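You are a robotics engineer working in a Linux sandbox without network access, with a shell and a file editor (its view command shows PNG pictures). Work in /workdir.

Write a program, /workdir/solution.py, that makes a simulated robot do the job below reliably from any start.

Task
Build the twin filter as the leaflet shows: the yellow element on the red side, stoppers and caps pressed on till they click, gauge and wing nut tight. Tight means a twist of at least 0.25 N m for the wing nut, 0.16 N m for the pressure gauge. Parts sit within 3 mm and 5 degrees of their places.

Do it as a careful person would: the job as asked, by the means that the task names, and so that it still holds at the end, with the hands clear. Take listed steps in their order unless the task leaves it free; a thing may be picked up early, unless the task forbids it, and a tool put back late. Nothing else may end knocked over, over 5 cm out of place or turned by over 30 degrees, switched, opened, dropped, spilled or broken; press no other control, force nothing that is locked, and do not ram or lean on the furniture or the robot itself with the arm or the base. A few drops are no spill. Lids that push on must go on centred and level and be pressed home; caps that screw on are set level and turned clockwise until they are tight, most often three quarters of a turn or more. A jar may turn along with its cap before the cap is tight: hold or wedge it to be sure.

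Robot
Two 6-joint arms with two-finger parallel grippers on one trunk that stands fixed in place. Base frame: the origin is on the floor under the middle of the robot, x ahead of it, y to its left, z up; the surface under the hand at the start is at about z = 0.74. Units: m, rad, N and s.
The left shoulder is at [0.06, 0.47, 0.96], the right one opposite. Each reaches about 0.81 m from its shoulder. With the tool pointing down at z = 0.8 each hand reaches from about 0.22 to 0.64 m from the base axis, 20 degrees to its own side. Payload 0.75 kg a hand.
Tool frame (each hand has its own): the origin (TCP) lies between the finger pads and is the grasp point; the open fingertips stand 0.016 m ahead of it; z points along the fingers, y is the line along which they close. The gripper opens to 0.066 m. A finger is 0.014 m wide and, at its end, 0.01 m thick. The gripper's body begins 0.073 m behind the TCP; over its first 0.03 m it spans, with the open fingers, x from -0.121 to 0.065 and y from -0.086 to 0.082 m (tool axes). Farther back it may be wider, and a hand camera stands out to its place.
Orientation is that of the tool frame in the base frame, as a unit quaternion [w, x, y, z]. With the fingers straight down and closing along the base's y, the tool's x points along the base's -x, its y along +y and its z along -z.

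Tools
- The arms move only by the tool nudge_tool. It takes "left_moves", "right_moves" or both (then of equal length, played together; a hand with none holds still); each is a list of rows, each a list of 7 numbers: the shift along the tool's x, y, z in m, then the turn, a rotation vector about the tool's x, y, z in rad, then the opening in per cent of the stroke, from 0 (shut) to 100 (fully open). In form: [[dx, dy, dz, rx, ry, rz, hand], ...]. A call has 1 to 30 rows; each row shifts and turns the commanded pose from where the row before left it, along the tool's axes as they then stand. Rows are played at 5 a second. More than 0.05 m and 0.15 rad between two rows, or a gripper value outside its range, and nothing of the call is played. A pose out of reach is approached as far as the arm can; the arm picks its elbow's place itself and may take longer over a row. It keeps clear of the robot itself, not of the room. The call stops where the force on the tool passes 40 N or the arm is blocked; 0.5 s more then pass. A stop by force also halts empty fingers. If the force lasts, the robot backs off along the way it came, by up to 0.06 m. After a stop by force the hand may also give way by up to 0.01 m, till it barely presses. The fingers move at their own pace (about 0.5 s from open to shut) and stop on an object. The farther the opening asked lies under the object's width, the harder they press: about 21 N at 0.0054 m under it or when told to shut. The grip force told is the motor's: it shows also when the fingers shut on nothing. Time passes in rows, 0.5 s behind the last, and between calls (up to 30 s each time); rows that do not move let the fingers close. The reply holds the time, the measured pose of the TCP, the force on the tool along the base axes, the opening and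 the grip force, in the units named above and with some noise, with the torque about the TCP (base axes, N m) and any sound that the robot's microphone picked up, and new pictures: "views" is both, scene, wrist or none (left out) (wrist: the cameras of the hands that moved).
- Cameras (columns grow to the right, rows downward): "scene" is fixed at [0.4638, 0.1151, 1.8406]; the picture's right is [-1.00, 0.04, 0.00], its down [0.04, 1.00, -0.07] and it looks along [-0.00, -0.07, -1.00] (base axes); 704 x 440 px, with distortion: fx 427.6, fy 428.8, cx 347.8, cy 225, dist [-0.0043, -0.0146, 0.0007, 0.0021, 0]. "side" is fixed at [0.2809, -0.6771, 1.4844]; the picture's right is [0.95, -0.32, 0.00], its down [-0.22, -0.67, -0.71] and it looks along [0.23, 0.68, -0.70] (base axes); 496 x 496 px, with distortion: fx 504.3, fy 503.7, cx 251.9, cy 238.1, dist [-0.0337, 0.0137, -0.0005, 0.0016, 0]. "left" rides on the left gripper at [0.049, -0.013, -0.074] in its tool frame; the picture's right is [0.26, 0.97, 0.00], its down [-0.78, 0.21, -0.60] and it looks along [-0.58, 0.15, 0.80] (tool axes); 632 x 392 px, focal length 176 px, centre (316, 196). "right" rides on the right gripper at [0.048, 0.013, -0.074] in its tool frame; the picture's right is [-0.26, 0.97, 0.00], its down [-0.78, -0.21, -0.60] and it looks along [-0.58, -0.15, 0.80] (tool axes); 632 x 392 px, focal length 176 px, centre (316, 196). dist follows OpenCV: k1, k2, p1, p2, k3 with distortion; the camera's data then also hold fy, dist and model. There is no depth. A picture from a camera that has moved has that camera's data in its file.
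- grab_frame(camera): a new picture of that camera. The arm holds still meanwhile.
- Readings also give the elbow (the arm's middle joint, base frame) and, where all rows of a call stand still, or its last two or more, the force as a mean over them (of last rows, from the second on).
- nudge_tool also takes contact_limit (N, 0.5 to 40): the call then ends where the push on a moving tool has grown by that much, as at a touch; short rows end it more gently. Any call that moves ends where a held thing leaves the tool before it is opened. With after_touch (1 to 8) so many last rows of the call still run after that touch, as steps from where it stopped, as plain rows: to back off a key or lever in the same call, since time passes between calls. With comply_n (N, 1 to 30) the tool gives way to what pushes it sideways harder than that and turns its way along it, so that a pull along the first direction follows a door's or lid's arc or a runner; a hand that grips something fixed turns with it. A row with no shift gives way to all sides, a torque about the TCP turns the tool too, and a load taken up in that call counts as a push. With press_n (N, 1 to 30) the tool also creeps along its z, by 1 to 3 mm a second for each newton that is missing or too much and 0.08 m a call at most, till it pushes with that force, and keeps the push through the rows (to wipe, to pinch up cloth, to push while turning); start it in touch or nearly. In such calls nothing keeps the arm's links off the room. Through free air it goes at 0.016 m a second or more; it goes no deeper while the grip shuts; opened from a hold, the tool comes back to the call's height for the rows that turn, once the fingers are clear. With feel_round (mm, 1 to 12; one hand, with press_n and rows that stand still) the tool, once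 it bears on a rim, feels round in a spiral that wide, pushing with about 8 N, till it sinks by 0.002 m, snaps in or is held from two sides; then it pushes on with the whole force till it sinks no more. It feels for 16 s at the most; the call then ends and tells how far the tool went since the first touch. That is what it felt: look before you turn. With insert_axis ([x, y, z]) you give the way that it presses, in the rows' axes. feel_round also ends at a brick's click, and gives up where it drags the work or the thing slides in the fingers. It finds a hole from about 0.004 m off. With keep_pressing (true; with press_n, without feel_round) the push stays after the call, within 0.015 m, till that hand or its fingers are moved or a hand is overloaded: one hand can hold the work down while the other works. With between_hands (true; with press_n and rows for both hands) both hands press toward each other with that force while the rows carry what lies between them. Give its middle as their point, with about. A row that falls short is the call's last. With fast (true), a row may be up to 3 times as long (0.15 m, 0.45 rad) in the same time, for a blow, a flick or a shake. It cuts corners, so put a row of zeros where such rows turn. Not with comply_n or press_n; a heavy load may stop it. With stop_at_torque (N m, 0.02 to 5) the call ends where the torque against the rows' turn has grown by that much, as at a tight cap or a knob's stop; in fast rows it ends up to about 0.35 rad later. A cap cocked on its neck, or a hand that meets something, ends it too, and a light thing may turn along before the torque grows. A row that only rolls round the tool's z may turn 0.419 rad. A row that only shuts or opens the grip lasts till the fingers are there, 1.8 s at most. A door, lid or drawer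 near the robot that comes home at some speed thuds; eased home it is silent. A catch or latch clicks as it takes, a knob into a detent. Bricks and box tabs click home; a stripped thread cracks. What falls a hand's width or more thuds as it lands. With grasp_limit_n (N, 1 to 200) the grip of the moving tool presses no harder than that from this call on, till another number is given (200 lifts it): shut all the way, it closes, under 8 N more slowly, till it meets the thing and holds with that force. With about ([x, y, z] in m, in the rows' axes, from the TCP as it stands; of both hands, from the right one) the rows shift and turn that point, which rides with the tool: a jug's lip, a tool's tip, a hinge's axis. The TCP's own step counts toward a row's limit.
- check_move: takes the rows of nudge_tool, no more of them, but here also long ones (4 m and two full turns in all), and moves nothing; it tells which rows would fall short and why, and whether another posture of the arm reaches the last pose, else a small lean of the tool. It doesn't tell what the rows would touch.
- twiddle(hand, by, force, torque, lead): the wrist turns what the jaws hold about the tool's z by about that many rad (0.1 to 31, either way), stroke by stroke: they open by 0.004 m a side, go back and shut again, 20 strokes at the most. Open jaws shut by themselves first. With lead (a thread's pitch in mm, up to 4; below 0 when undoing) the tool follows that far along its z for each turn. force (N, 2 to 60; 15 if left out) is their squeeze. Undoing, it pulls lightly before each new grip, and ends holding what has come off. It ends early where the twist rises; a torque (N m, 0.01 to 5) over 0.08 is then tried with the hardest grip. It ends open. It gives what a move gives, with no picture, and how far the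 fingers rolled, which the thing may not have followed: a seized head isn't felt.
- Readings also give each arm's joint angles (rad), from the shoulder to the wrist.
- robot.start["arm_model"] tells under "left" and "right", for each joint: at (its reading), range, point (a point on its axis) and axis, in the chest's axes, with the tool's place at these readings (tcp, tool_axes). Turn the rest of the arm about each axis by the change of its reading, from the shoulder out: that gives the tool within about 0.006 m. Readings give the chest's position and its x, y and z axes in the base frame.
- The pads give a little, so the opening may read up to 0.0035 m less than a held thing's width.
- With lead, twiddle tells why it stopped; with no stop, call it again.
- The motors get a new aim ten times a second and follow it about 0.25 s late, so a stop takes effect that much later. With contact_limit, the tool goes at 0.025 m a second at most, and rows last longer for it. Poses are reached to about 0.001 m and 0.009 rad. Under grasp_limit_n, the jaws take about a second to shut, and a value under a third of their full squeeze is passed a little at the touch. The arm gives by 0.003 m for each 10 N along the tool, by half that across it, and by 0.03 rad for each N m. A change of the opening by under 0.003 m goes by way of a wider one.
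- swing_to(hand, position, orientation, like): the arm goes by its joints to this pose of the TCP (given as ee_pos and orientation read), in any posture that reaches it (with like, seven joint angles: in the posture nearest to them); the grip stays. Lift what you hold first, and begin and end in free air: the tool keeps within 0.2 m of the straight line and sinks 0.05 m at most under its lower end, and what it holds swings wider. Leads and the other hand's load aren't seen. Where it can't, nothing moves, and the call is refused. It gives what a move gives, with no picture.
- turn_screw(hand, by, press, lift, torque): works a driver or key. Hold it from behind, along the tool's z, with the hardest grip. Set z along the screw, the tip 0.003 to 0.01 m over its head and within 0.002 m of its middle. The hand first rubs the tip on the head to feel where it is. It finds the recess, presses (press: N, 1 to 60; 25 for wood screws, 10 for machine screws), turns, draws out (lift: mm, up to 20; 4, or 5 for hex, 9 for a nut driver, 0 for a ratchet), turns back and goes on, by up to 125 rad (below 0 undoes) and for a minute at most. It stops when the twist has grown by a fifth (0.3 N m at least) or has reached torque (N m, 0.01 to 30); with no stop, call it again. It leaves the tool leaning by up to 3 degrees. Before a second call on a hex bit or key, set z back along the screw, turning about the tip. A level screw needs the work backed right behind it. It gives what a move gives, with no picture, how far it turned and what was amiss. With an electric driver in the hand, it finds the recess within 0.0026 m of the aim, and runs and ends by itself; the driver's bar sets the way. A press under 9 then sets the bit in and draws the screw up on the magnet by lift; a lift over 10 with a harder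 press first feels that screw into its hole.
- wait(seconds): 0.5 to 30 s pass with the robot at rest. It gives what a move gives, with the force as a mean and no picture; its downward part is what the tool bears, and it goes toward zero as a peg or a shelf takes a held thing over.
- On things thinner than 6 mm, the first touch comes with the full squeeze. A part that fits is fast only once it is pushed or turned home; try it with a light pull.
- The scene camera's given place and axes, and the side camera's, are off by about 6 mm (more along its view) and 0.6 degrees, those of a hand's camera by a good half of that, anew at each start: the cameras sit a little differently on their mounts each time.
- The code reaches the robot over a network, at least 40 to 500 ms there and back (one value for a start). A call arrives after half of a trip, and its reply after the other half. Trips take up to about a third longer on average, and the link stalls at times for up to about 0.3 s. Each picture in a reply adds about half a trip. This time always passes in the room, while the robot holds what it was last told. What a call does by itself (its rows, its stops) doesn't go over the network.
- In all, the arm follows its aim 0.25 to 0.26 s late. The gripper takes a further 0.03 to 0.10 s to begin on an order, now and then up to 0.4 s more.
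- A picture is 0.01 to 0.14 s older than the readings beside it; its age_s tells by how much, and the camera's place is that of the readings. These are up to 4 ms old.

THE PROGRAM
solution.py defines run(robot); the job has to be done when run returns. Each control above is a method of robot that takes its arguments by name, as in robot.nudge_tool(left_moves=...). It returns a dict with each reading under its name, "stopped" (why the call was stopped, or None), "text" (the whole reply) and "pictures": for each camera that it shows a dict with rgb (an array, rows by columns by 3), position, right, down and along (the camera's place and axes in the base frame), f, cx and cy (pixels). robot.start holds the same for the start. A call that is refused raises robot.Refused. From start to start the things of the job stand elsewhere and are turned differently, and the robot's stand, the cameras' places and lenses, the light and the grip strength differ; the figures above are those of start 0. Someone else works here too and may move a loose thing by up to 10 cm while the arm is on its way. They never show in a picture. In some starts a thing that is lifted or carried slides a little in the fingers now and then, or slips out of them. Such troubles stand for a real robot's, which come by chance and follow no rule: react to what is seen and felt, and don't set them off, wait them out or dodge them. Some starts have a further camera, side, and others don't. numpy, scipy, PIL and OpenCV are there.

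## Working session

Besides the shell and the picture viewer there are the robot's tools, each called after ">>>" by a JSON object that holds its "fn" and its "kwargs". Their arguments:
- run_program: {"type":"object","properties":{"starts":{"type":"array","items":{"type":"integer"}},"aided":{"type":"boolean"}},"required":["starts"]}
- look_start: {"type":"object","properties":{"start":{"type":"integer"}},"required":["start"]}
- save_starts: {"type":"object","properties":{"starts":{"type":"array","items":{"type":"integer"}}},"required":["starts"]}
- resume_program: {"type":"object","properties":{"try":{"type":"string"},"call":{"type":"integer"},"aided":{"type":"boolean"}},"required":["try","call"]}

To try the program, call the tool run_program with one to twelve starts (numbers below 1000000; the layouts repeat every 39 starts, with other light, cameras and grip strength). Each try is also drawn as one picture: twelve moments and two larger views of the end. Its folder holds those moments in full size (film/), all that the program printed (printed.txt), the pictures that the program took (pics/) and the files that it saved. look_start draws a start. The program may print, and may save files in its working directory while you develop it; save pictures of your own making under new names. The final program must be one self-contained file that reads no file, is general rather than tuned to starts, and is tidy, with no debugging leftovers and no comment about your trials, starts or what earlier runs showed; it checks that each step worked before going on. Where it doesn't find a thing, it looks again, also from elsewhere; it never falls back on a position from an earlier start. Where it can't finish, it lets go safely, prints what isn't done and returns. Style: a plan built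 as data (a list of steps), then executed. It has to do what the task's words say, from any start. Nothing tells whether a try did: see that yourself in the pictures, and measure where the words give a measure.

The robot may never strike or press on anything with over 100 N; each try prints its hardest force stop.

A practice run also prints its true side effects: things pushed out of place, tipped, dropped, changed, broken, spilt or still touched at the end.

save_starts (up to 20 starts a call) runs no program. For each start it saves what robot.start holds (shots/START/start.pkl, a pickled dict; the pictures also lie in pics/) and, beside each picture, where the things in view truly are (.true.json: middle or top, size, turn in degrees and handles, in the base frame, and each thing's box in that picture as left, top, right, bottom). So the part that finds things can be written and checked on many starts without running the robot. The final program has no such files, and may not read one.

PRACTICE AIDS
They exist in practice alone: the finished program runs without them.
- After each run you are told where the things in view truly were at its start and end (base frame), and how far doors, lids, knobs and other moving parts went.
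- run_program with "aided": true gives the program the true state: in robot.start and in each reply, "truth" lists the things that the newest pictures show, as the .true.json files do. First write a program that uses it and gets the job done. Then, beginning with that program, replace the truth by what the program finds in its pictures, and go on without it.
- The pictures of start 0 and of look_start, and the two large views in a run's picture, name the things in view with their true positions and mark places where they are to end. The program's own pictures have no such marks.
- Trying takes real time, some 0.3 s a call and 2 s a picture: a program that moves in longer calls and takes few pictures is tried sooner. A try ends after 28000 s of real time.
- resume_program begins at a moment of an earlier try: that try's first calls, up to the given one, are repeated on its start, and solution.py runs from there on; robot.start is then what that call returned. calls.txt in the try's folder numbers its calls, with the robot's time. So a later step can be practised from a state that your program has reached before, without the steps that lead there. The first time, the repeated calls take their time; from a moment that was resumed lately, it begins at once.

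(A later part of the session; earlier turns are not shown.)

```bash
cd /workdir; cat src/ee_finding.py src/f_space.py
```

```text
from e_parts import *  #dev


# ---------------------------------------------------------------- finding loose parts

MAT = (125, 150, 128)
PALETTE = {
    "black": [(35, 37, 32), (58, 61, 55), (76, 80, 72), (82, 70, 52)],
    "grey": [(100, 99, 92), (122, 120, 112), (150, 148, 142), (185, 183, 182), (215, 212, 212), (248, 244, 244)],
    "green": [(35, 86, 46), (58, 116, 70), (81, 145, 94), (100, 165, 111), (116, 185, 128)],
    "red": [(98, 34, 27), (162, 65, 55), (232, 100, 92)],
    "blue": [(25, 40, 85), (45, 70, 135), (55, 70, 166), (100, 142, 225)],
    "yellow": [(75, 58, 17), (112, 85, 25), (160, 125, 42), (205, 175, 85), (246, 224, 115)],
    "wood": [(115, 88, 55), (168, 133, 90), (205, 165, 115), (235, 198, 143)],
    "mat": [(70, 86, 72), (100, 121, 102), MAT, (152, 176, 152)],
}
PATCHES = {ELEMENT_SHAPE: ((-1, 12, 0.4), (-1, 16.8, 3), (1, 12, 75), (1, 16.8, 72.6)),
           GAUGE_SHAPE: ((-1, 14, 17.5), (1, 10, 35.5))}
VOXEL, LAYERS, HALO = 4 * MM, 30, 9 * MM
SPOTS = np.moveaxis(np.mgrid[0.16:0.82:VOXEL, -0.72:0.72:VOXEL, TABLE:TABLE + 1], 0, -1)[:, :, 0]


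def gap_to(bodies, points):
    """How far the points are from the nearest of the bodies."""
    flat = np.reshape(points, (-1, 3))
    gaps = [shape.distance(apply(inverse(pose), flat)) for shape, pose in bodies]
    return np.min(gaps + [np.ones(len(flat))], 0).reshape(np.shape(points)[:-1])


def value_at(chart, points):
    """What a chart of the table's spots holds under these points."""
    cells = np.round((points - SPOTS[0, 0])[..., :2] / VOXEL).astype(int).clip(0, np.subtract(chart.shape, 1))
    return chart[cells[..., 0], cells[..., 1]]


def floor_under(bodies, spots):
    """The height of what a part would stand on at each spot of the table: the table, a board or the base."""
    return TABLE + np.max([top * (gap_to(bodies, spots + UP * (top - 3 * MM)) < 0) for top in (BOARD_TOP, BLOCK_TOP)], 0)


def resting(kind, slant, yaw):
    """The part's pose as it lies tilted by slant on the plane z = 0, its middle over the origin."""
    axes = rot_z(yaw) @ turns(0, slant)
    sink = (kind.shape.points @ axes[2]).min() - 0.7 * MM if slant else 0.0
    return frame((*-(axes @ kind.shape.middle)[:2], -sink), axes)


@lru_cache(None)
def rest_poses(kind):
    """All the ways in which a part may lie, each with its outline from above (x, y, z in voxels and
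    direction) and the voxels of a halo round it."""
    shape, entries = kind.shape, []
    step = min(30 * DEG, max(10 * DEG, 0.01 / shape.reach))
    for slant in kind.rests:
        turn = (step if kind.round else math.pi) if slant % 180 == 0 or kind is YOKE else 2 * math.pi
        for yaw in np.arange(0, turn, step):
            pose = resting(kind, slant * DEG, yaw)
            eye = apply(inverse(pose), (1e-3, 0, 0.15 + shape.reach))
            points, tangents = shape.edges(eye)
            seen = np.flatnonzero(~shape.hides(points, eye) & (np.abs(tangents @ pose[2, :3]) < 0.8))
            seen = seen[np.linspace(0, len(seen) - 1, 29).astype(int)]
            outline, along = apply(pose, points[seen]), tangents[seen] @ pose[:3, :3].T
            bins = np.round(np.arctan2(along[:, 0], -along[:, 1]) / math.pi * 8).astype(int) % 8
            halo = outline + 1.3 * HALO * turns(2, np.arange(len(outline)) * 2.4)[:, :, 0]
            halo = halo[~shape.hides(apply(inverse(pose), halo * (1, 1, 0)), apply(inverse(pose), UP * 3), HALO / 2)]
            entries.append((pose, np.c_[np.round(outline / VOXEL).astype(int), bins], np.round(halo / VOXEL).astype(int)))
    return entries


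def pixel_clues(picture, covers):
    """For each pixel: its likeness to each paint, its edge as if that lay level (cosine and sine of
    twice the angle) and a 1; all weighted by how well it shows the table, which the covers hide."""
    coarse = np.moveaxis(np.mgrid[1.5:picture.width:4, 1.5:picture.height:4], 0, -1).swapaxes(0, 1)
    ground, eye = picture.on_level(coarse.reshape(-1, 2), TABLE), picture.pose[:3, 3]
    distance = np.linalg.norm(ground - eye, axis=1)
    weight = (picture.focal[0] * 2.5 * MM / distance).clip(0, 1) ** 2 * ((eye[2] - TABLE) / distance) ** 2
    for shape, pose in picture.screens + covers:
        weight[shape.hides(apply(inverse(pose), ground), apply(inverse(pose), eye), 3 * MM)] = 0
    on_mat = (weight > 0) & (np.abs(ground[:, :2] - (0.45, 0)) < (0.22, 0.6)).all(1)
    colours = picture.rgb[coarse[..., 1].astype(int), coarse[..., 0].astype(int)].reshape(-1, 3)[on_mat].astype(float)
    greener = colours[:, 1] / (colours[:, 0] + 20)
    balance = (MAT / np.median(colours[greener >= np.median(greener)], 0)).astype(np.float32)
    scale = np.array([0.06, 0.25, 0.25], np.float32)
    tones = (to_tones(cv2.GaussianBlur(picture.rgb, (0, 0), 0.5) * balance) * scale).reshape(-1, 3).T
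    fits = np.array([(shades @ tones - (shades ** 2).sum(1)[:, None] / 2).max(0)
                     for shades in (to_tones(shades) * scale for shades in PALETTE.values())])
    shares = np.exp(fits - fits.max(0))
    clues = [cv2.dilate(share, np.ones((3, 3))) for share in (shares / shares.sum(0)).reshape(-1, *picture.rgb.shape[:2])]
    strength, angle = picture.edges()
    rows, columns = np.indices(angle.shape, np.float32)
    cos, sin = np.cos(angle), np.sin(angle)
    planes = np.dstack([cos, sin, ((picture.centre[0] - columns) * cos + (picture.centre[1] - rows) * sin) / picture.focal[0]])
    level = 2 * np.arctan2(planes @ picture.pose[1, :3], planes @ picture.pose[0, :3])
    clues += [3 * cv2.GaussianBlur(strength * wave(level), (0, 0), 1.0) for wave in (np.cos, np.sin)]
    weight = cv2.resize(weight.reshape(coarse.shape[:2]), angle.shape[::-1])
    return [(clue * weight).astype(np.float32) for clue in clues + [1]]


def clue_volumes(pictures, covers, floor):
    """What the pictures agree on in the voxels over the floor: a volume for each paint and two for edges."""
    steps = np.round((floor - TABLE) / VOXEL).astype(int)
    totals = [np.zeros((LAYERS + steps.max(), *floor.shape), np.float32) for _ in range(len(PALETTE) + 3)]
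    for picture in pictures:
        lens = np.vstack([np.c_[np.diag(picture.focal), picture.centre], UP]) @ picture.pose[:3, :3].T
        for clue, volume in zip(pixel_clues(picture, covers), totals):
            for index, layer in enumerate(volume):
                corner = SPOTS[0, 0] + UP * index * VOXEL - picture.pose[:3, 3]
                layer += cv2.warpPerspective(clue, lens @ np.c_[(0, VOXEL, 0), (VOXEL, 0, 0), corner], floor.shape[::-1],
                                             flags=cv2.INTER_NEAREST | cv2.WARP_INVERSE_MAP)
    layers, weight = steps + np.arange(LAYERS)[:, None, None], totals.pop() + 0.15
    return {name: np.take_along_axis(totals.pop(0) / weight, layers, 0) for name in [*PALETTE, "cos", "sin"]}


def table_top(volumes):
    """Which spots lie on the table: those within the outline of the mat."""
    _, labels, stats, _ = cv2.connectedComponentsWithStats((volumes["mat"][0] > 0.6).astype(np.uint8))
    patches = 1 + np.flatnonzero(stats[1:, cv2.CC_STAT_AREA] > 400)
    hull = cv2.convexHull(np.argwhere(np.isin(labels, patches))[:, ::-1].astype(np.int32))
    return cv2.fillConvexPoly(np.zeros(labels.shape, np.uint8), hull, 1)


def rest_scores(kind, volumes):
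    """For each rest pose and each spot, how well the part's edges and paint fit there."""
    rim, (rows, columns) = math.ceil((kind.shape.reach + 2 * HALO) / VOXEL), SPOTS.shape[:2]
    paint = sum(volumes[name] for name in kind.paints.split()).clip(0, 1)
    paint, cos, sin = (np.pad(volume, ((0, 0), (rim, rim), (rim, rim))) for volume in (paint, volumes["cos"], volumes["sin"]))

    def window(volume, x, y, z):
        return volume[min(max(z, 0), LAYERS - 1), rim + x:, rim + y:][:rows, :columns]

    scores = []
    for _, outline, halo in rest_poses(kind):
        edges = sum(window(cos, x, y, z) * math.cos(way * math.pi / 4) + window(sin, x, y, z) * math.sin(way * math.pi / 4)
                    for x, y, z, way in outline) / len(outline)
        colour = (sum(window(paint, *voxel[:3]) for voxel in outline) / len(outline)
                  - 0.5 * sum(window(paint, *voxel) for voxel in halo) / len(halo))
        scores.append(edges.clip(0) * colour.clip(0))
    return np.sqrt(scores)


def rest_doubt(kind, pose, uneven):
    """How far a part may be from a rest pose; on uneven ground it may lean."""
    yaw = 0.1 if kind.round and math.sin(tilt(pose)) < 0.1 else 8
    return spread((3, 3, 5), (10, 10, yaw)) if uneven else spread((3, 3, 1), (1.5, 1.5, yaw))


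def shade_vote(views, shape, pose):
    """How well the pictures agree with the light and dark patches of an element or the gauge, from -1 to 1."""
    votes = [0.0]
    for view in views:
        for sign, radius, z in PATCHES[shape]:
            points = np.array(circle(radius, z)) * MM
            points = apply(pose, points[~shape.hides(points, apply(inverse(pose), view.pose[:3, 3]))])
            column, row = np.round(view.project(points[view.in_sight(points)])).astype(int).T
            votes.extend(sign * (view.tones[row, column, 0] - 165))
    return math.tanh(np.mean(votes) / 20)


def vetted(kind, views, fit):
    """The fit, with less score if it is one of the gauge and has the dial where the pictures show none."""
    return replace(fit, score=fit.score + 0.2 * min(0, shade_vote(views, kind.shape, fit.pose))) if kind is GAUGE else fit


def fit_resting(kind, views, poses, uneven, slack=1):
    """The best fit of a part that lies in about one of these poses; a yoke may also be propped up at one end."""
    shifts, starts = np.c_[np.mgrid[-6:7:2, -6:7:2].reshape(2, -1).T * MM, np.zeros((49, 4))], []
    for pose in poses:
        probes = edge_probes(views, kind.shape, pose, 200)
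        if probes:
            scores = rate_twists(probes, pose, shifts, slack)[0]
            starts.append((scores.max(), nudged(pose, shifts[scores.argmax()])))
    starts = [pose for _, pose in sorted(starts, key=lambda start: -start[0])]
    slants = [round(tilt(pose) / DEG) for pose in starts]
    starts = [pose for rank, pose in enumerate(starts) if rank < 3 or slants[rank] not in slants[:rank]]
    fits = [refine(views, kind.shape, pose, pose, rest_doubt(kind, pose, False)) for pose in starts]
    if uneven and fits:
        pose = max(fits, key=Fit.merit).pose
        fits.append(locate(views, kind.shape, shifted(pose, UP * 2 * MM), rest_doubt(kind, pose, True), 2))
    if kind is YOKE and fits:
        pose = max(fits, key=Fit.merit).pose
        doubt = spread((8, 8, 4), (3, 3, 3))
        fits += [locate(views, kind.shape, nudged(pose, np.r_[UP * 9 * MM, pose[:3, 1] * slope * DEG]), doubt, 2)
                 for slope in (-9, 9)]
    fits = [vetted(kind, views, fit) for fit in fits]
    return max(fits, key=lambda fit: fit.merit() * (1 + 0.12 * fit.pose[2, 2]), default=None)


def upended(shape, pose):
    """The pose of a body turned end for end in the same place."""
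    return pose @ frame(2 * shape.middle * UP, turns(0, math.pi))


def as_part(kind, views, fit):
    """The part that a fit shows. A yoke on its edge is a kind of its own till it is pushed over."""
    part = Part(kind, fit.pose, fit.cov + spread(1, 0.3))
    if kind.shape is ELEMENT_SHAPE and shade_vote(views, kind.shape, fit.pose) < 0:
        part.pose = upended(kind.shape, fit.pose)
    if kind is YOKE and abs(fit.pose[2, 2]) < 0.55:
        axes = fit.pose[:3, :3] @ turns(0, -math.copysign(math.pi / 2, fit.pose[2, 1]))
        part.kind, part.pose = EDGEWISE_YOKE, frame(part.middle - axes @ EDGEWISE_YOKE.shape.middle, axes)
    return part


def sunk_in(part, shape, pose):
    """Whether the part would have to lie in that body."""
    core = 0.85 * apply(part.pose, part.kind.shape.points) + 0.15 * part.middle
    return (gap_to([(shape, pose)], core) < 0).mean() > 0.08


def overlap(one, other):
    return sunk_in(one, other.kind.shape, other.pose) or sunk_in(other, one.kind.shape, one.pose)


def rival_fit(kind, views, fit):
    """The best fit of a small part as lying in another way, where the given fit leaves room for doubt."""
    shape, rivals = kind.shape, []
    if shape in (CAP_SHAPE, STOPPER_SHAPE):
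        rivals.append(locate(views, shape, upended(shape, fit.pose), spread(1, 2), 2, 500))
    if fit.score < 0.6 and shape.reach < 35 * MM and not kind.reversible:
        foot = (*apply(fit.pose, shape.middle)[:2], apply(fit.pose, shape.points)[:, 2].min() - 0.7 * MM)
        poses = [shifted(pose, foot) for pose, _, _ in rest_poses(kind) if pose[:3, 2] @ fit.pose[:3, 2] < 0.87]
        rivals.append(fit_resting(kind, views, poses, False, 3))
    return max(filter(None, rivals), key=Fit.merit, default=None)


def find_parts(pictures, kinds, fixed, covers, allowed):
    """Likely parts of these kinds as (merit, part), the likeliest first, and the spots of the table top.

    fixed are the bodies that parts may lie on; where the covers are in view, nothing is looked for.
    """
    floor, found = floor_under(fixed, SPOTS), []
    volumes = clue_volumes(pictures, covers, floor)
    table = table_top(volumes)
    for kind in kinds:
        scores = rest_scores(kind, volumes)
        best = scores.max(0) * allowed * cv2.dilate(table, np.ones((3, 3)))
        least = max(0.25, 0.6 * best.max())
        for _ in range(kind.count + 2):
            if best.max() < least:
                break
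            spot = SPOTS[np.unravel_index(best.argmax(), best.shape)]
            away = np.linalg.norm(SPOTS - spot, axis=2)
            best[away < max(0.025, 0.8 * kind.shape.reach)] = 0
            near = scores[:, away < 0.014]
            places = np.c_[SPOTS[away < 0.014, :2], floor[away < 0.014]][near.argmax(1)]
            ranked = [way for way in np.argsort(-near.max(1)) if near[way].max() > 0.65 * near.max()]
            slants = [round(tilt(rest_poses(kind)[way][0]) / DEG) for way in ranked]
            ways = [way for rank, way in enumerate(ranked) if rank < 8 or slants[:rank].count(slants[rank]) < 2]
            poses = [shifted(rest_poses(kind)[way][0], places[way]) for way in ways]
            views = [picture.among(fixed + covers, kind.shape, poses[0]) for picture in pictures]
            fit = fit_resting(kind, views, poses, gap_to(fixed, spot + UP * 4 * MM) < kind.shape.reach)
            if fit:
                found.append((fit.score + near.max() / 2, as_part(kind, views, fit)))
    return sorted(found, key=lambda entry: -entry[0]), table > 0


def changed_patches(before, now, table):
    """The pixels of the largest patches of the table in which two scene pictures differ."""
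    apart = np.linalg.norm(cv2.GaussianBlur(now.tones - before.tones, (0, 0), 1), axis=2)
    outlines, patches = cv2.findContours((apart > 14).astype(np.uint8), cv2.RETR_EXTERNAL, cv2.CHAIN_APPROX_SIMPLE)[0], []
    for outline in outlines:
        pixels = np.argwhere(cv2.fillConvexPoly(np.zeros(apart.shape, np.uint8), cv2.convexHull(outline), 1))[:, ::-1]
        if len(pixels) > 30 and value_at(table, now.on_level(pixels, TABLE)).any():
            patches.append(pixels)
    return sorted(patches, key=len, reverse=True)[:4]


def fit_in_patch(kind, pictures, bodies, pixels):
    """The best fits of a part that leans in any way on anything, behind these pixels of the last picture."""
    rng, shape, starts = np.random.default_rng(0), kind.shape, []
    spots = pictures[-1].on_level(rng.choice(pixels, 6000), TABLE + 0.2 * rng.uniform(0.1, 1, (6000, 1)) ** 2)
    gaps = np.minimum(gap_to(bodies, spots), spots[:, 2] - TABLE)
    spots = spots[(gaps > -8 * MM) & (gaps < shape.reach)][:700]
    centre = np.median(spots, 0)
    views = [picture.among(bodies, shape, frame(centre - shape.middle)) for picture in pictures]
    for index, slant in enumerate(np.resize(kind.rests, 160)):
        axes = rot(rng.normal(size=3) * 30 * DEG * index / 160) @ rot_z(2.4 * index) @ turns(0, slant * DEG)
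        pose = frame(centre - axes @ shape.middle, axes)
        probes = edge_probes(views, shape, pose, 120)
        if probes:
            scores = rate_twists(probes, pose, np.c_[spots - centre, 0 * spots], 3)[0]
            starts.append((scores.max(), shifted(pose, spots[scores.argmax()] - centre)))
    starts = [pose for _, pose in sorted(starts, key=lambda start: -start[0])[:10]]
    fits = [vetted(kind, views, locate(views, shape, pose, spread(5, 12), 1, 400)) for pose in starts]
    return [(fit.merit() / math.sqrt(max(each.count for each in fits) + 1) + 0.65, as_part(kind, views, fit)) for fit in fits]
from ee_finding import *  #dev


# ---------------------------------------------------------------- free space

PLATFORM = Shape(slabs=[(box(-400, 185, -610, 610), 770, 834)], pitch=200)
FINGER_BALLS = ((13.8, 2.0, 2.2, 1.5, 6.5), (9, 3.1, 2.8, 0, 7.2), (4, 4.4, 3.5, -1, 7.6), (-2, 5.9, 4.4, -2, 8),
                (-9, 7.5, 5.5, -3.5, 8.5), (-18, 9.7, 7.2, -5.5, 9), (-29, 13, 9.5, -8, 10), (-41, 17, 12, -11, 17),
                (-52, 17.5, 13, -12, 19), (-64, 17.5, 13, -11, 11))
JOINT_SWEEP = np.array([0.6, 0.6, 0.5, 0.25, 0.3, 0.2])


@lru_cache(None)
def hand_balls(side, opening_mm):
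    """The hand as balls (x, y, z, radius) in the tool frame, those of the fingers first."""
    balls = [(x, sign * (opening_mm / 2 + y), z, radius) for z, y, radius, x0, x1 in FINGER_BALLS
             for x in np.linspace(x0, x1, 3) for sign in (-1, 1)]
    balls += [(x, y, -90, 21) for x in (-7, 7) for y in range(-72, 73, 24)]
    balls += [(x, y, -88, 21) for x in (-16, 16) for y in (-14, 14)]
    lens = -13 if side == "left" else 13
    balls += [(53, lens, -82, 21), (35, lens, -92, 18), (-50, 0, -117, 24), (-93, 0, -125, 40)]
    balls += [(-3, 0, -122, 37), (0, 0, -160, 37), (0, 0, -200, 40)]
    return np.array(balls, float) * MM


def to_segment(points, start, end):
    """Distances of points (n, m, 3) from segments (n, 3)."""
    way, apart = (end - start)[:, None], points - start[:, None]
    share = ((apart * way).sum(2) / (way * way).sum(2)).clip(0, 1)
    return np.linalg.norm(apart - share[..., None] * way, axis=2)


class Space:
    """What the arm has to keep clear of: the table, the robot itself and the given bodies.

    other holds the links of the other arm; near the ends of a route no more than the gap close is asked for.
    """

    FAR = 0.04

    def __init__(self, arm, other, bodies):
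        self.arm, self.other, self.close = arm, other, self.FAR
        self.bodies = [(shape, inverse(pose), apply(pose, shape.middle)) for shape, pose in bodies]
        self.bodies.append((PLATFORM, np.eye(4), PLATFORM.middle))

    def clearance(self, joints, opening, load=None):
        """The least gap for each joint vector; load is what the hand holds, as balls in the tool frame."""
        balls = hand_balls(self.arm.side, round(opening / MM))
        balls = balls if load is None else np.vstack([load, balls])
        elbow, wrist, tool, _ = self.arm.linkage.links(joints)
        shoulder = np.broadcast_to(self.arm.linkage.shoulder, elbow.shape)
        hand = balls[:, :3] @ tool[:, :3, :3].transpose(0, 2, 1) + tool[:, None, :3, 3]
        outer, sizes = hand[:, :-3], balls[:-3, 3]
        limbs = ((elbow, wrist, 0.022), (shoulder, elbow, 0.04), (shoulder - UP * 0.12, shoulder, 0.075))
        gaps = 3 * np.min([(to_segment(outer, start, end) - sizes - radius).min(1) for start, end, radius in limbs], 0)
        forearm = wrist[:, None] + np.linspace(0.15, 1, 6)[:, None] * (elbow - wrist)[:, None]
        points, radii = np.concatenate([hand, forearm], 1), np.r_[balls[:, 3], [0.042] * 6]
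        for start, end, radius in ((self.other[0], self.other[1], 0.06), (self.other[1], self.other[2][:, :3, 3], 0.14)):
            gaps = np.minimum(gaps, (to_segment(points[:, -13:], start, end) - radii[-13:] - radius).min(1))
        each = (points[..., 2] - TABLE - radii).clip(None, self.FAR).ravel()
        flat, radii = points.reshape(-1, 3), np.tile(radii, len(points))
        squares = (flat * flat).sum(1)
        for shape, back, middle in self.bodies:
            near = np.flatnonzero(squares - 2 * flat @ middle + middle @ middle < (shape.reach + radii + each) ** 2)
            if len(near):
                each[near] = np.minimum(each[near], shape.distance(apply(back, flat[near])) - radii[near])
        return np.minimum(gaps, each.reshape(len(points), -1).min(1))

    @staticmethod
    def between(start, end, pitch):
        """Joint waypoints after start up to end, about pitch apart at the hand."""
        count = math.ceil(max(norm((end - start) * JOINT_SWEEP) / pitch, 1e-6))
        return start + (end - start) * np.arange(1, count + 1)[:, None] / count

    def passable(self, path, ends, opening, load, margin):
        """Whether the path keeps the margin; near its ends it may come as close as these do."""
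        tools = self.arm.linkage.forward(np.vstack([ends, path]))[:, :3, 3]
        away = np.linalg.norm(tools[2:, None] - tools[:2], axis=2)
        at_ends = (self.clearance(ends, opening, load) - 1.5 * MM).clip(None, self.close)
        needed = (at_ends + away * margin / 0.12).min(1).clip(None, margin)
        return all((self.clearance(path[part], opening, load) >= needed[part]).all()
                   for part in (slice(None, None, 4), slice(None)))

    def route(self, goal, opening, load=None):
        """Joint waypoints from where the arm stands to the goal, round whatever is in the way."""
        start, rng = self.arm.joints, np.random.default_rng(0)
        ends = np.array([start, goal])
        line = self.arm.line(self.arm.linkage.forward(goal))
        smooth = np.abs(np.diff(np.vstack([start, line, goal]), axis=0)).max() < 0.25
        if smooth and self.arm.room(line).min() > -0.03 and self.passable(line, ends, opening, load, 0.022):
            return line[::-3][::-1]
        stops = []
        for pose in self.arm.linkage.forward(ends):
            ways = [UP * 0.04, UP * 0.1, UP * 0.18, -0.05 * pose[:3, 2], UP * 0.05 - 0.1 * pose[:3, 2]]
            ways += list(UP * 0.1 + rng.normal(size=(6, 3)) * 0.05)
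            stops += [self.arm.solve(shifted(pose, way)) for way in ways]
        for share in np.tile((0.0, 0.5, 1.0), 8):
            stops.append(start + share * (goal - start) - (0, rng.uniform(0, 0.9), 0, 0, 0, 0)
                         + rng.normal(size=6) * (0.1, 0.05, 0.3, 0.2, 0.3, 0.3))
        stops = np.array(stops)
        stops = stops[self.arm.room(stops) > 0]
        gaps = self.clearance(stops, opening, load)
        for margin in (0.022, 0.012, 0.005):
            path = self.search(np.vstack([ends, stops[gaps > margin / 2]]), opening, load, margin)
            if path is not None:
                return path
        raise Trouble(f"the {self.arm.side} arm finds no free way")

    def search(self, stops, opening, load, margin):
        """The shortest chain of stops from the first to the second that keeps the margin."""
        costs, checked = np.linalg.norm((stops[:, None] - stops) * JOINT_SWEEP, axis=2) + 0.05, set()
        for _ in range(250):
            total, towards_goal = dijkstra(costs, indices=1, return_predecessors=True)
            if not np.isfinite(total[0]):
                break
            order = [0]
            while order[-1] != 1:
                order.append(towards_goal[order[-1]])
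            legs = list(zip(order, order[1:]))
            for a, b in [leg for leg in legs if leg not in checked]:
                if not self.passable(self.between(stops[a], stops[b], 0.012), stops[:2], opening, load, margin):
                    costs[a, b] = costs[b, a] = np.inf
                    break
                checked.add((a, b))
            else:
                return np.vstack([self.between(stops[a], stops[b], 0.04) for a, b in legs])
        return None
```

```bash
cd /workdir; cat src/g_calibration.py src/h_grasps.py src/i_cell.py
```

```text
from f_space import *  #dev


# ---------------------------------------------------------------- calibration

class Calibration:
    """Finds how each arm and its camera truly sit, from pictures of the base in many postures.

    The unknowns are, for each arm, six joint offsets, the twist of the camera's mount and that of
    the arm's root; then the base's x, y and yaw.
    """

    def __init__(self, arms, base):
        self.arms, self.first = list(arms), base
        self.mounts = [arm.mount for arm in self.arms]
        each = np.r_[[2 * DEG] * 6, np.sqrt(np.r_[np.diag(spread(3.3, 0.3)), np.diag(spread((4, 4, 0.6), 0.35))])]
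        self.firmness = np.diag(np.r_[each, each, 15 * MM, 15 * MM, 1.5 * DEG] ** -2.0)
        self.values, self.cov, self.views = np.zeros(39), np.linalg.inv(self.firmness), []

    @property
    def base(self):
        x, y, yaw = self.values[36:]
        return nudged(self.first, np.array([x, y, 0, 0, 0, yaw]))

    def rates(self, arm, joints):
        """How the seen base moves from the true one with the unknowns, and the scatter of a view."""
        tool, base = arm.linkage.forward(joints), self.base[:3, 3]
        from_tool, rows, at = lever(base - tool[:3, 3]), np.zeros((6, 39)), 18 * self.arms.index(arm)
        rows[:, at:at + 18] = np.hstack([from_tool @ arm.linkage.jacobian(joints),
                                         lever(base - apply(tool, arm.mount[:3, 3])) @ np.kron(np.eye(2), tool[:3, :3]),
                                         lever(base - arm.linkage.shoulder)])
        rows[[0, 1, 5], [36, 37, 38]] = -1
        return rows, from_tool @ spread(0.45, 0.1) @ from_tool.T

    def doubt(self, arm):
        """The covariance of the base's pose as this arm's camera should see it now."""
        rows, scatter = self.rates(arm, arm.joints)
        return rows @ self.cov @ rows.T + scatter

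    def gain(self, arm, joints):
        """How much a view from these joints would teach."""
        rows, scatter = self.rates(arm, joints)
        distance = norm(apply(arm.linkage.forward(joints), arm.mount[:3, 3]) - self.base[:3, 3])
        scatter = scatter + spread(2 * distance, 0.4 * distance)
        return np.linalg.slogdet(scatter + rows @ self.cov @ rows.T)[1] - np.linalg.slogdet(scatter)[1]

    def add(self, arm, fit):
        self.views.append((arm, arm.read, inverse(arm.pose @ arm.mount) @ fit.pose, fit.cov / 2))
        for turn in range(5):
            firmness, pull = self.firmness.copy(), -self.firmness @ self.values
            for seer, read, seen, cov in self.views:
                rows, scatter = self.rates(seer, read + seer.offsets)
                miss = offset(seer.linkage.forward(read + seer.offsets) @ seer.mount @ seen, self.base)
                weight = np.linalg.inv(cov + scatter)
                weight = weight / max(1.0, miss @ weight @ miss / 15) if turn > 1 else weight
                firmness += rows.T @ weight @ rows
                pull += rows.T @ weight @ miss
            self.cov = np.linalg.inv(firmness)
            self.values += self.cov @ pull
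            for each, mount, (offsets, camera, root) in zip(self.arms, self.mounts, self.values[:36].reshape(2, 3, 6)):
                each.offsets, each.mount = offsets.copy(), nudged(mount, camera)
                each.linkage = Linkage(nudged(each.nominal.root, root))
from g_calibration import *  #dev


# ---------------------------------------------------------------- choosing grasps

PAD = np.array([3.7, 0.0, 10.6]) * MM
TIP_CORNERS = np.array([[-4.2, 0, 5.2], [4.8, 0, 5.2]]) * MM
LEANS = np.arange(-180, 180, 10) * DEG
AZIMUTHS = np.arange(0, 360, 15) * DEG
GAPE = 13 * MM


@lru_cache(None)
def grasp_table(kind):
    """Tool poses in the part's frame, by grip, lean and azimuth, and each grip's width and cost."""
    table = []
    for grip in kind.grips:
        azimuths = AZIMUTHS if kind.round else grip.azimuth + np.array([0, math.pi])
        axes = pointing(azimuths, LEANS[:, None])
        below = (-axes[..., 2, :] @ TIP_CORNERS.T).max(-1).clip(4.2 * MM)
        pads = turns(2, azimuths)[..., 0] * grip.along * MM + (grip.tips * MM + below)[..., None] * UP
        table.append(frames(pads - axes @ PAD, axes))
    return np.array(table)


@lru_cache(None)
def approach_table(kind):
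    """The grasp table, with the hand tipped sideways for the grips that ask for it."""
    table = []
    for grip, tools in zip(kind.grips, grasp_table(kind)):
        axes = tools[..., :3, :3]
        tipping = Rotation.from_rotvec(np.cross(UP, axes[..., 1]).reshape(-1, 3) * grip.cant).as_matrix()
        tipped = tipping.reshape(axes.shape) @ axes
        table.append(frames(tools[..., :3, 3] + (axes - tipped) @ PAD, tipped))
    return np.array(table)


def levelled(kind, pose):
    """The same resting part, right way up if it is reversible, its y level if it is round."""
    if kind.reversible and pose[2, 2] < 0:
        pose = upended(kind.shape, pose)
    if kind.round and tilt(pose) > 1 * DEG:
        pose = pose @ frame(axes=rot_z(heading(pose[2, :2])))
    return pose


def load_balls(kind, held):
    """A held part as balls in the tool frame."""
    points = kind.shape.points[::max(1, len(kind.shape.points) // 50)]
    return np.c_[apply(held, points), np.full(len(points), 3 * MM)]


def rate_stands(space, tools, opening, rises, berth=1.2):
    """What it costs to have the tool at each pose and at these heights over it.

    Poses out of reach or in collision cost infinitely much; tight or awkward ones cost more.
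    """
    arm, shape = space.arm, tools.shape[:-2]
    tools, costs = tools.reshape(-1, 4, 4), np.full(int(np.prod(shape)), np.inf)
    poses = np.repeat(tools[None], len(rises) + 1, 0)
    poses[1:, :, 2, 3] += np.array(rises)[:, None]
    joints = arm.solve(poses)
    room = arm.room(joints).min(0)
    good = np.flatnonzero((room > 0) & (tools[:, 2, 2] < 0.05) & (np.abs(np.diff(joints, axis=0)).max((0, 2)) < 1))
    if len(good):
        good = good[space.clearance(joints[0, good], opening) > -0.2 * MM]
    if len(good):
        gaps = space.clearance(joints[1:, good].reshape(-1, 6), opening).reshape(len(rises), -1).min(0)
        end = joints[0, good]
        awkward = (0.6 * np.arccos(-tools[good, 2, 2]) + 0.25 * end[:, 3] ** 2 + 0.03 * end[:, 5] ** 2
                   + 1.5 * np.exp(-room[good] / 0.12) + 1.5 * np.exp(-(end[:, 4] - JOINT_LOW[4]) / 0.2))
        costs[good] = np.where(gaps > berth * MM, awkward + 8 * np.exp(-gaps / (2.2 * MM)), np.inf)
    return costs.reshape(shape)


def gape(grip):
    return min(STROKE, grip.width * MM + GAPE)


def rate_picks(space, kind, pose):
    """The cost of each grasp of the table on a part that rests at this pose."""
    costs = []
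    for grip, tools in zip(kind.grips, approach_table(kind)):
        top = (kind.height - grip.tips + 20) * MM
        costs.append(grip.cost + rate_stands(space, pose @ tools, gape(grip), (5 * MM, top / 2, top)))
    return np.array(costs)


def rate_placings(space, kind, seat, hand_in_part, width, mouth, slack=2 * MM, berth=1.2):
    """Tool poses that hold a part on its seat, by how it is turned about its own axis, and their costs."""
    spins = AZIMUTHS if kind.round or (kind is NUT and tilt(seat) < 0.3) else np.array([0, math.pi])
    tools = seat @ frames(np.zeros(3), turns(2, spins)) @ hand_in_part[..., None, :, :]
    top = mouth + 12 * MM
    raised = frames(tools[..., :3, 3] + UP * slack, tools[..., :3, :3])
    rises = np.linspace(5 * MM, top, math.ceil(top / 0.03) + 1)
    return tools, rate_stands(space, raised, min(STROKE, width + 8 * MM), rises, berth)


def rate_fittings(space, step, base, hand_in_part, width, slack=2 * MM):
    """The placings of a step and their costs; swaying needs a steep tool, screwing room to turn it."""
    seat, mouth = base @ step.seat, step.mouths[0] * MM
    tools, costs = rate_placings(space, step.kind, seat, hand_in_part, width, mouth, slack, step.berth)
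    costs += step.sways * 8 * (tools[..., 2, 2] + math.cos(35 * DEG)).clip(0)
    return tools, costs + (1.2 * (math.pi - stroke_runs(space.arm, tools, costs)) if step.way == "screw" else 0.0)


def stroke_runs(arm, tools, costs):
    """For each spin, how far the tool can go on clockwise from there, half a turn at most."""
    joints = arm.solve(tools)
    linked = np.isfinite(costs + np.roll(costs, 1, -1)) & (np.abs(joints - np.roll(joints, 1, -2)).max(-1) < 0.6)
    steps = np.array([np.roll(linked, step, -1) for step in range(len(AZIMUTHS) // 2)])
    return np.cumprod(steps, 0).sum(0) * AZIMUTHS[1]
from h_grasps import *  #dev


# ---------------------------------------------------------------- the work place

PARKED = np.array([0.6, -0.6, 1.9, 0, 1.75, 0])
CLUTTER = Shape(slabs=[(box(150, 900, -900, 900), 700, 935)], pitch=300)
LOOSE_THINGS = Shape(slabs=[(box(150, 900, -900, 900), 700, 865)], pitch=300)


def upright(pose):
    return frame((*pose[:2, 3], TABLE), rot_z(heading(pose[:3, 0])))


def turned_cov(pose, cov):
    """A twist covariance given along the pose's axes, along the base axes."""
    axes = np.kron(np.eye(2), pose[:3, :3])
    return axes @ cov @ axes.T


class Cell:
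    """What the robot knows of its work place, and the moves and looks that keep it up to date."""

    def __init__(self, robot):
        self.robot = robot
        self.arms = [Arm(robot, side) for side in SIDES]
        self.rng = np.random.default_rng(0)
        self.base = self.calibration = self.scene = self.earlier = None
        self.fixtures, self.parts, self.table = [], [], np.zeros(SPOTS.shape[:2], bool)
        self.handled, self.misses = set(), []

    def other(self, arm):
        return self.arms[1 - self.arms.index(arm)]

    def bodies(self, skip=()):
        parts = [part for part in self.parts if part not in skip and all(part is not arm.part for arm in self.arms)]
        return [(BASE, self.base)] + self.fixtures + [(part.kind.shape, part.pose) for part in parts]

    def space(self, arm, skip=(), extra=(), alone=False):
        """The arm's free space without some parts or with extra bodies; alone, with the other arm parked."""
        other = self.other(arm)
        joints = self.parked(other) if alone else other.joints
        return Space(arm, other.linkage.links(joints[None]), self.bodies(skip) + list(extra))

    def move_base(self, pose):
        self.base = upright(pose)
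        for part in self.parts:
            if part.step:
                part.pose = self.base @ part.on_base

    def see_base(self, arm, picture):
        """Fits the base in a picture of this hand, if it is in view, and takes that as its place; gives its pose."""
        doubt, views = self.calibration.doubt(arm), self.views([picture], BASE, self.base)
        if len(visible_edges(views[0], BASE, self.base)[0]) < 25:
            return self.base
        for slack, tries in ((spread((2, 2, 0.3), (0.1, 0.1, 0.8)), 600), (spread((10, 10, 0.5), (0.2, 0.2, 6)), 5000)):
            fit = locate(views, BASE, self.base, doubt + slack, tries=tries)
            self.robot.say('  base %.2f %d' % (fit.score, fit.count), tw(offset(self.base, fit.pose)))  #dev
            if fit.score > 0.42:
                self.move_base(fit.pose)
                return fit.pose
        raise Lost("the base is not where it was")

    def floor(self, points):
        """The height of the table, board or base under each point."""
        return floor_under([(BASE, self.base)] + self.fixtures[1:], points * (1, 1, 0) + UP * TABLE)

    def inland(self):
        """For each spot, how far it lies from the table's edge."""
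        return cv2.distanceTransform(np.pad(self.table.astype(np.uint8), 1), cv2.DIST_L2, 5)[1:-1, 1:-1] * VOXEL

    def grounded(self, part):
        """The part's pose, raised in the likeliest way where it lies in what it stands on."""
        points = apply(part.pose, part.kind.shape.points)
        depth = self.floor(points).min() - points[:, 2].min()
        return nudged(part.pose, part.cov[2] / part.cov[2, 2] * np.clip(depth, 0, 5 * MM))

    def go(self, arm, joints, close=Space.FAR):
        """Takes the arm to these joints by a free route, and on from wherever it falls short."""
        space, load = self.space(arm), load_balls(arm.part.kind, arm.held) if arm.part else None
        space.close = close
        for _ in range(4):
            arm.follow(space.route(joints, max(arm.opening, arm.jaws), load))
            miss = offset(arm.pose, arm.linkage.forward(joints))
            if norm(miss[:3]) < 15 * MM and norm(miss[3:]) < 5 * DEG and arm.play.sure():
                return
            self.robot.say('  SHORT', tw(miss), arm.play.sure())  #dev
        raise Trouble(f"the {arm.side} arm does not get where it is sent")

    def parked(self, arm):
        return PARKED * (-arm.signs[0], 1, 1, 1, 1, 1)

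    def park(self, arm):
        if np.abs(arm.joints - self.parked(arm)).max() > 0.1:
            self.go(arm, self.parked(arm))

    def look(self, arm):
        """A picture from the hand's camera, placed by the calibration."""
        arm.stay(views="wrist")
        picture = Picture(arm.reply["pictures"][arm.side])
        picture.pose = arm.pose @ arm.mount
        picture.screens = [(finger_shape(round(arm.opening * 500)), arm.pose)]
        return picture

    def look_down(self):
        """A picture from the scene camera, placed by the survey once that is done."""
        picture = Picture(self.robot.grab_frame(camera="scene")["pictures"]["scene"])
        picture.pose = picture.pose if self.scene is None else self.scene
        return picture

    def views(self, pictures, shape, pose):
        """The pictures, screened by what is known to be in the way of this body."""
        held = [(arm.part.kind.shape, arm.pose @ arm.held) for arm in self.arms if arm.part]
        return [picture.among(self.bodies() + held, shape, pose) for picture in pictures]

    def calibrate(self, arm, count=8):
        """Shows the base to the hand's camera in the postures that teach the most."""
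        calibration, rng, base = self.calibration, np.random.default_rng(0), self.base
        origins = np.c_[base[:2, 3] + rng.uniform(-0.3, 0.3, (1500, 2)), rng.uniform(0.97, 1.06, 1500)]
        azimuths, rolls = rng.uniform(-math.pi, math.pi, (2, 1500))
        stands = arm.solve(frames(origins, pointing(azimuths, rng.uniform(0, 55 * DEG, 1500)) @ turns(2, rolls)))
        stands = stands[(arm.room(stands) > 0.1) & (np.abs(stands[:, 3]) < 1.3)]
        stands = stands[self.space(arm).clearance(stands, STROKE) > 0.02]
        marks = apply(base, np.array([(x, y, 25) for x in (-100, 0, 100) for y in (-50, 50)]) * MM)
        stands = [joints for joints in stands if self.sees(arm, joints, marks).sum() >= len(marks) - 1]
        taken = 0
        for attempt in range(min(2 * count, len(stands))):
            merits = [calibration.gain(arm, joints) - 0.6 * np.abs(joints - arm.joints).max() for joints in stands]
            self.go(arm, stands.pop(int(np.argmax(merits))))
            picture = self.look(arm)
            cov = 1.5 * calibration.doubt(arm) + spread(2, 0.4)
            fit = locate([picture], BASE, calibration.base, cov, tries=4000 if taken < 3 else 800)
            fit = refine([picture], BASE, fit.pose, fit.pose, spread(20, 5), (0.9, 0.6))
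            self.robot.say(arm.side, 'cal score %.2f %d' % (fit.score, fit.count), tw(offset(calibration.base, fit.pose)))  #dev
            if fit.score > 0.42:
                calibration.add(arm, fit)
                taken += 1
            if taken == count:
                return
        raise Trouble(f"the {arm.side} hand's camera does not see the base well enough")

    @staticmethod
    def sees(arm, joints, points):
        """Which of the points the hand's camera would see past its open fingers."""
        local = apply(inverse(arm.linkage.forward(joints)), points)
        seen = apply(inverse(arm.mount), local)
        inside = (np.abs(seen[:, :2]) < (1.5, 0.95) * seen[:, 2:]).all(1) & (seen[:, 2] > 0.05)
        return inside & ~finger_shape(33).hides(local, arm.mount[:3, 3])

    def overview(self, count=3):
        """Pictures of the whole table from both hands, each time from other places."""
        rng, pictures = self.rng, []
        spots = np.mgrid[0.2:0.76:0.05, -0.65:0.66:0.05, TABLE:TABLE + 1].reshape(3, -1).T
        spots = spots[BASE.distance(apply(inverse(self.base), spots)) > 0.01]
        known = np.full(len(spots), 0.1)
        for arm in self.arms:
            origins = rng.uniform((0.25, -0.1, 0.9), (0.62, 0.6, 1.02), (1200, 3)) * (1, -arm.signs[0], 1)
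            azimuths, rolls = rng.uniform(-math.pi, math.pi, (2, 1200))
            stands = arm.solve(frames(origins, pointing(azimuths, rng.uniform(0, 55 * DEG, 1200)) @ turns(2, rolls)))
            stands = stands[(arm.room(stands) > 0.1) & (np.abs(stands[:, 3]) < 1.3)]
            space = self.space(arm, extra=[(LOOSE_THINGS, np.eye(4))])
            stands = stands[space.clearance(stands, STROKE) > 0.025]
            cameras = arm.linkage.forward(stands) @ arm.mount
            rays = spots - cameras[:, None, :3, 3]
            depths = (rays * cameras[:, None, :3, 2]).sum(2).clip(0.05)
            details = (0.25 / depths) ** 2 * (rays[..., 2] / np.linalg.norm(rays, axis=2)) ** 2
            details = details.clip(0, 1.5) * [self.sees(arm, joints, spots) for joints in stands]
            for _ in range(count):
                merits = np.log(known + details).mean(1) - 0.015 * np.abs(stands - arm.joints).max(1)
                best = int(np.argmax(merits))
                known, details[best] = known + details[best], 0
                arm.jaws = STROKE
                arm.follow(space.route(stands[best], STROKE))
                pictures.append(self.look(arm))
            arm.follow(space.route(self.parked(arm), STROKE))
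        return pictures

    def loose(self):
        return [part for part in self.parts if part.step is None]

    def adopt(self, part, step):
        """Counts a part that has dropped into the step's place as laid there; tells whether it has."""
        on_seat = inverse(self.base @ step.seat) @ levelled(part.kind, part.pose)
        if part.kind is step.kind and norm(on_seat[:3, 3]) < 3 * MM and tilt(on_seat) < 5 * DEG:
            part.step, part.on_base, part.done = step, step.seat @ frame(axes=rot_z(heading(on_seat[:3, 0]))), True
        return part.done

    def missing(self):
        return [kind for kind in KINDS if self.lacks(kind)]

    def lacks(self, kind):
        return sum(part.kind.name == kind.name for part in self.parts) < kind.count

    def gone(self, pictures, part):
        """Whether the pictures show the part's place well, and the part is not there."""
        shape = part.kind.shape
        fit = refine(self.views(pictures, shape, part.pose), shape, part.pose, part.pose, spread(2.5, (1, 1, 1.5)))
        self.robot.gone(part, fit)  #dev
        return fit.score < 0.33 and fit.count > 0.3 * len(shape.points)

    def check(self, picture, parts):
        """Raises Lost where the picture shows that one of these parts has left its place."""
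        for part in parts:
            if not part.doubted and self.gone([picture], part):
                part.doubted = True
                raise Lost(f"the {part.kind.name} seems to have moved")

    def search(self, pictures, least, on_base=False):
        """Adds the missing parts that the pictures show with at least that merit, beside or on the base.

        Only a part that has been in a hand can have fallen on the base; the ports there look like caps.
        """
        kinds = [kind for kind in self.missing() if kind in self.handled or not on_base]
        if not kinds:
            return
        base, low = (BASE, self.base), SPOTS + UP * 4 * MM
        covers = [body for body in self.bodies() if body[0] not in BOARDS + (BASE,) * on_base]
        allowed = gap_to([base], low) < 0.02 if on_base else gap_to([base, self.fixtures[0]], low) > 5 * MM
        for step in PLAN:
            if step.kind.shape is CAP_SHAPE:
                allowed &= np.linalg.norm((SPOTS - (self.base @ step.seat)[:3, 3])[..., :2], axis=2) > 0.022
        found, table = find_parts(pictures, kinds, [base] + self.fixtures[1:], covers, allowed)
        self.table |= table
        self.admit(found, least)

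    def search_changes(self, pictures, least):
        """Adds the missing parts that lie where the last picture, from the scene camera, differs from the earlier one."""
        patches = changed_patches(self.earlier, pictures[-1], self.table) if self.earlier else []
        self.admit([entry for kind in self.missing() for pixels in patches
                    for entry in fit_in_patch(kind, pictures, self.bodies(), pixels)], least)

    def admit(self, found, least):
        """Takes in the best of the found parts that are missing and could lie as they were found."""
        found = [(merit - 0.12 * min(2, self.misses_at(part)), part) for merit, part in found]
        for merit, part in sorted(found, key=lambda entry: -entry[0]):
            part.pose = self.grounded(part)
            points = apply(part.pose, part.kind.shape.points)
            free = not ((points[:, 2] < self.floor(points) - 3 * MM).mean() > 0.2 or sunk_in(part, BASE, self.base)
                        or any(overlap(part, known) for known in self.parts))
            self.robot.found(merit, part, merit > least and free and self.lacks(part.kind), least)  #dev
            if merit > least and free and self.lacks(part.kind):
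                self.parts.append(part)

    def misses_at(self, part):
        return sum(miss.kind is part.kind and norm(miss.middle - part.middle) < 0.012 for miss in self.misses)

    def give_up(self, part):
        """Forgets a part that was not to be had as it was thought to lie, so that it is looked for anew."""
        self.parts.remove(part)
        self.misses.append(part)

    def sort_out(self, pictures):
        """Keeps the parts that the pictures still show in their places and looks for the others."""
        gone = [part for part in self.parts if self.gone(pictures, part)]
        self.parts = [part for part in self.parts if part not in gone]
        self.search(pictures, 0.9)
        self.search_changes(pictures, 0.8)
        self.search(pictures, 0.7)
        for part in gone:
            if part.step and self.lacks(part.kind):
                self.parts.append(part)
        self.search(pictures, 0.8, on_base=True)
        self.search(pictures, 0.58)
        self.earlier = self.earlier or pictures[-1]
        if self.missing():
            self.misses.clear()

    def glance(self):
        """Checks from above that all parts are in their places and keeps that picture, to tell changes by."""
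        picture = self.look_down()
        self.check(picture, self.parts)
        self.earlier = picture

    def take_stock(self):
        """Finds the base and all parts anew; both arms start and end parked."""
        picture = self.look_down()
        fit = locate(self.views([picture], BASE, self.base), BASE, self.base, spread((5, 5, 1), (0.1, 0.1, 3)))
        self.robot.say('  scene base %.2f' % fit.score, tw(offset(self.base, fit.pose)))  #dev
        if fit.score < 0.42:
            x, y = self.base[:2, 3]
            fit = max(fit, scan(picture, BASE, (x - 0.13, x + 0.13, y - 0.13, y + 0.13)), key=Fit.merit)
        self.move_base(fit.pose)
        self.robot.tag('overview')  #dev
        pictures = self.overview()
        self.robot.tag('scene2')  #dev
        self.sort_out(pictures + [self.look_down()])
        self.robot.stock()  #dev

    def survey(self):
        """Finds the base and the fixtures from above and calibrates both arms on the base."""
        for arm in self.arms:
            arm.follow(Space.between(arm.joints, self.parked(arm), 0.04))
        picture = self.look_down()
        seen = scan(picture, BASE, (0.24, 0.66, -0.36, 0.36)).pose
        facing = (-120 * DEG, -60 * DEG)
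        fixtures = [(shape, scan(picture, shape, area, facing, 4).pose) for shape, area in (
            (LEAFLET, (0.54, 0.88, -0.3, 0.3)), (BOARDS[0], (0.24, 0.56, 0.08, 0.48)), (BOARDS[1], (0.24, 0.56, -0.48, -0.08)))]
        self.base = upright(seen)
        self.fixtures = [(LEAFLET, upright(fixtures[0][1])), (CLUTTER, np.eye(4))]
        self.calibration = Calibration(self.arms, self.base)
        for arm in self.arms:
            self.calibrate(arm)
            self.park(arm)
        self.base = self.calibration.base
        self.scene = self.base @ inverse(seen) @ picture.pose
        self.fixtures = [(shape, upright(self.base @ inverse(seen) @ pose)) for shape, pose in fixtures]
```

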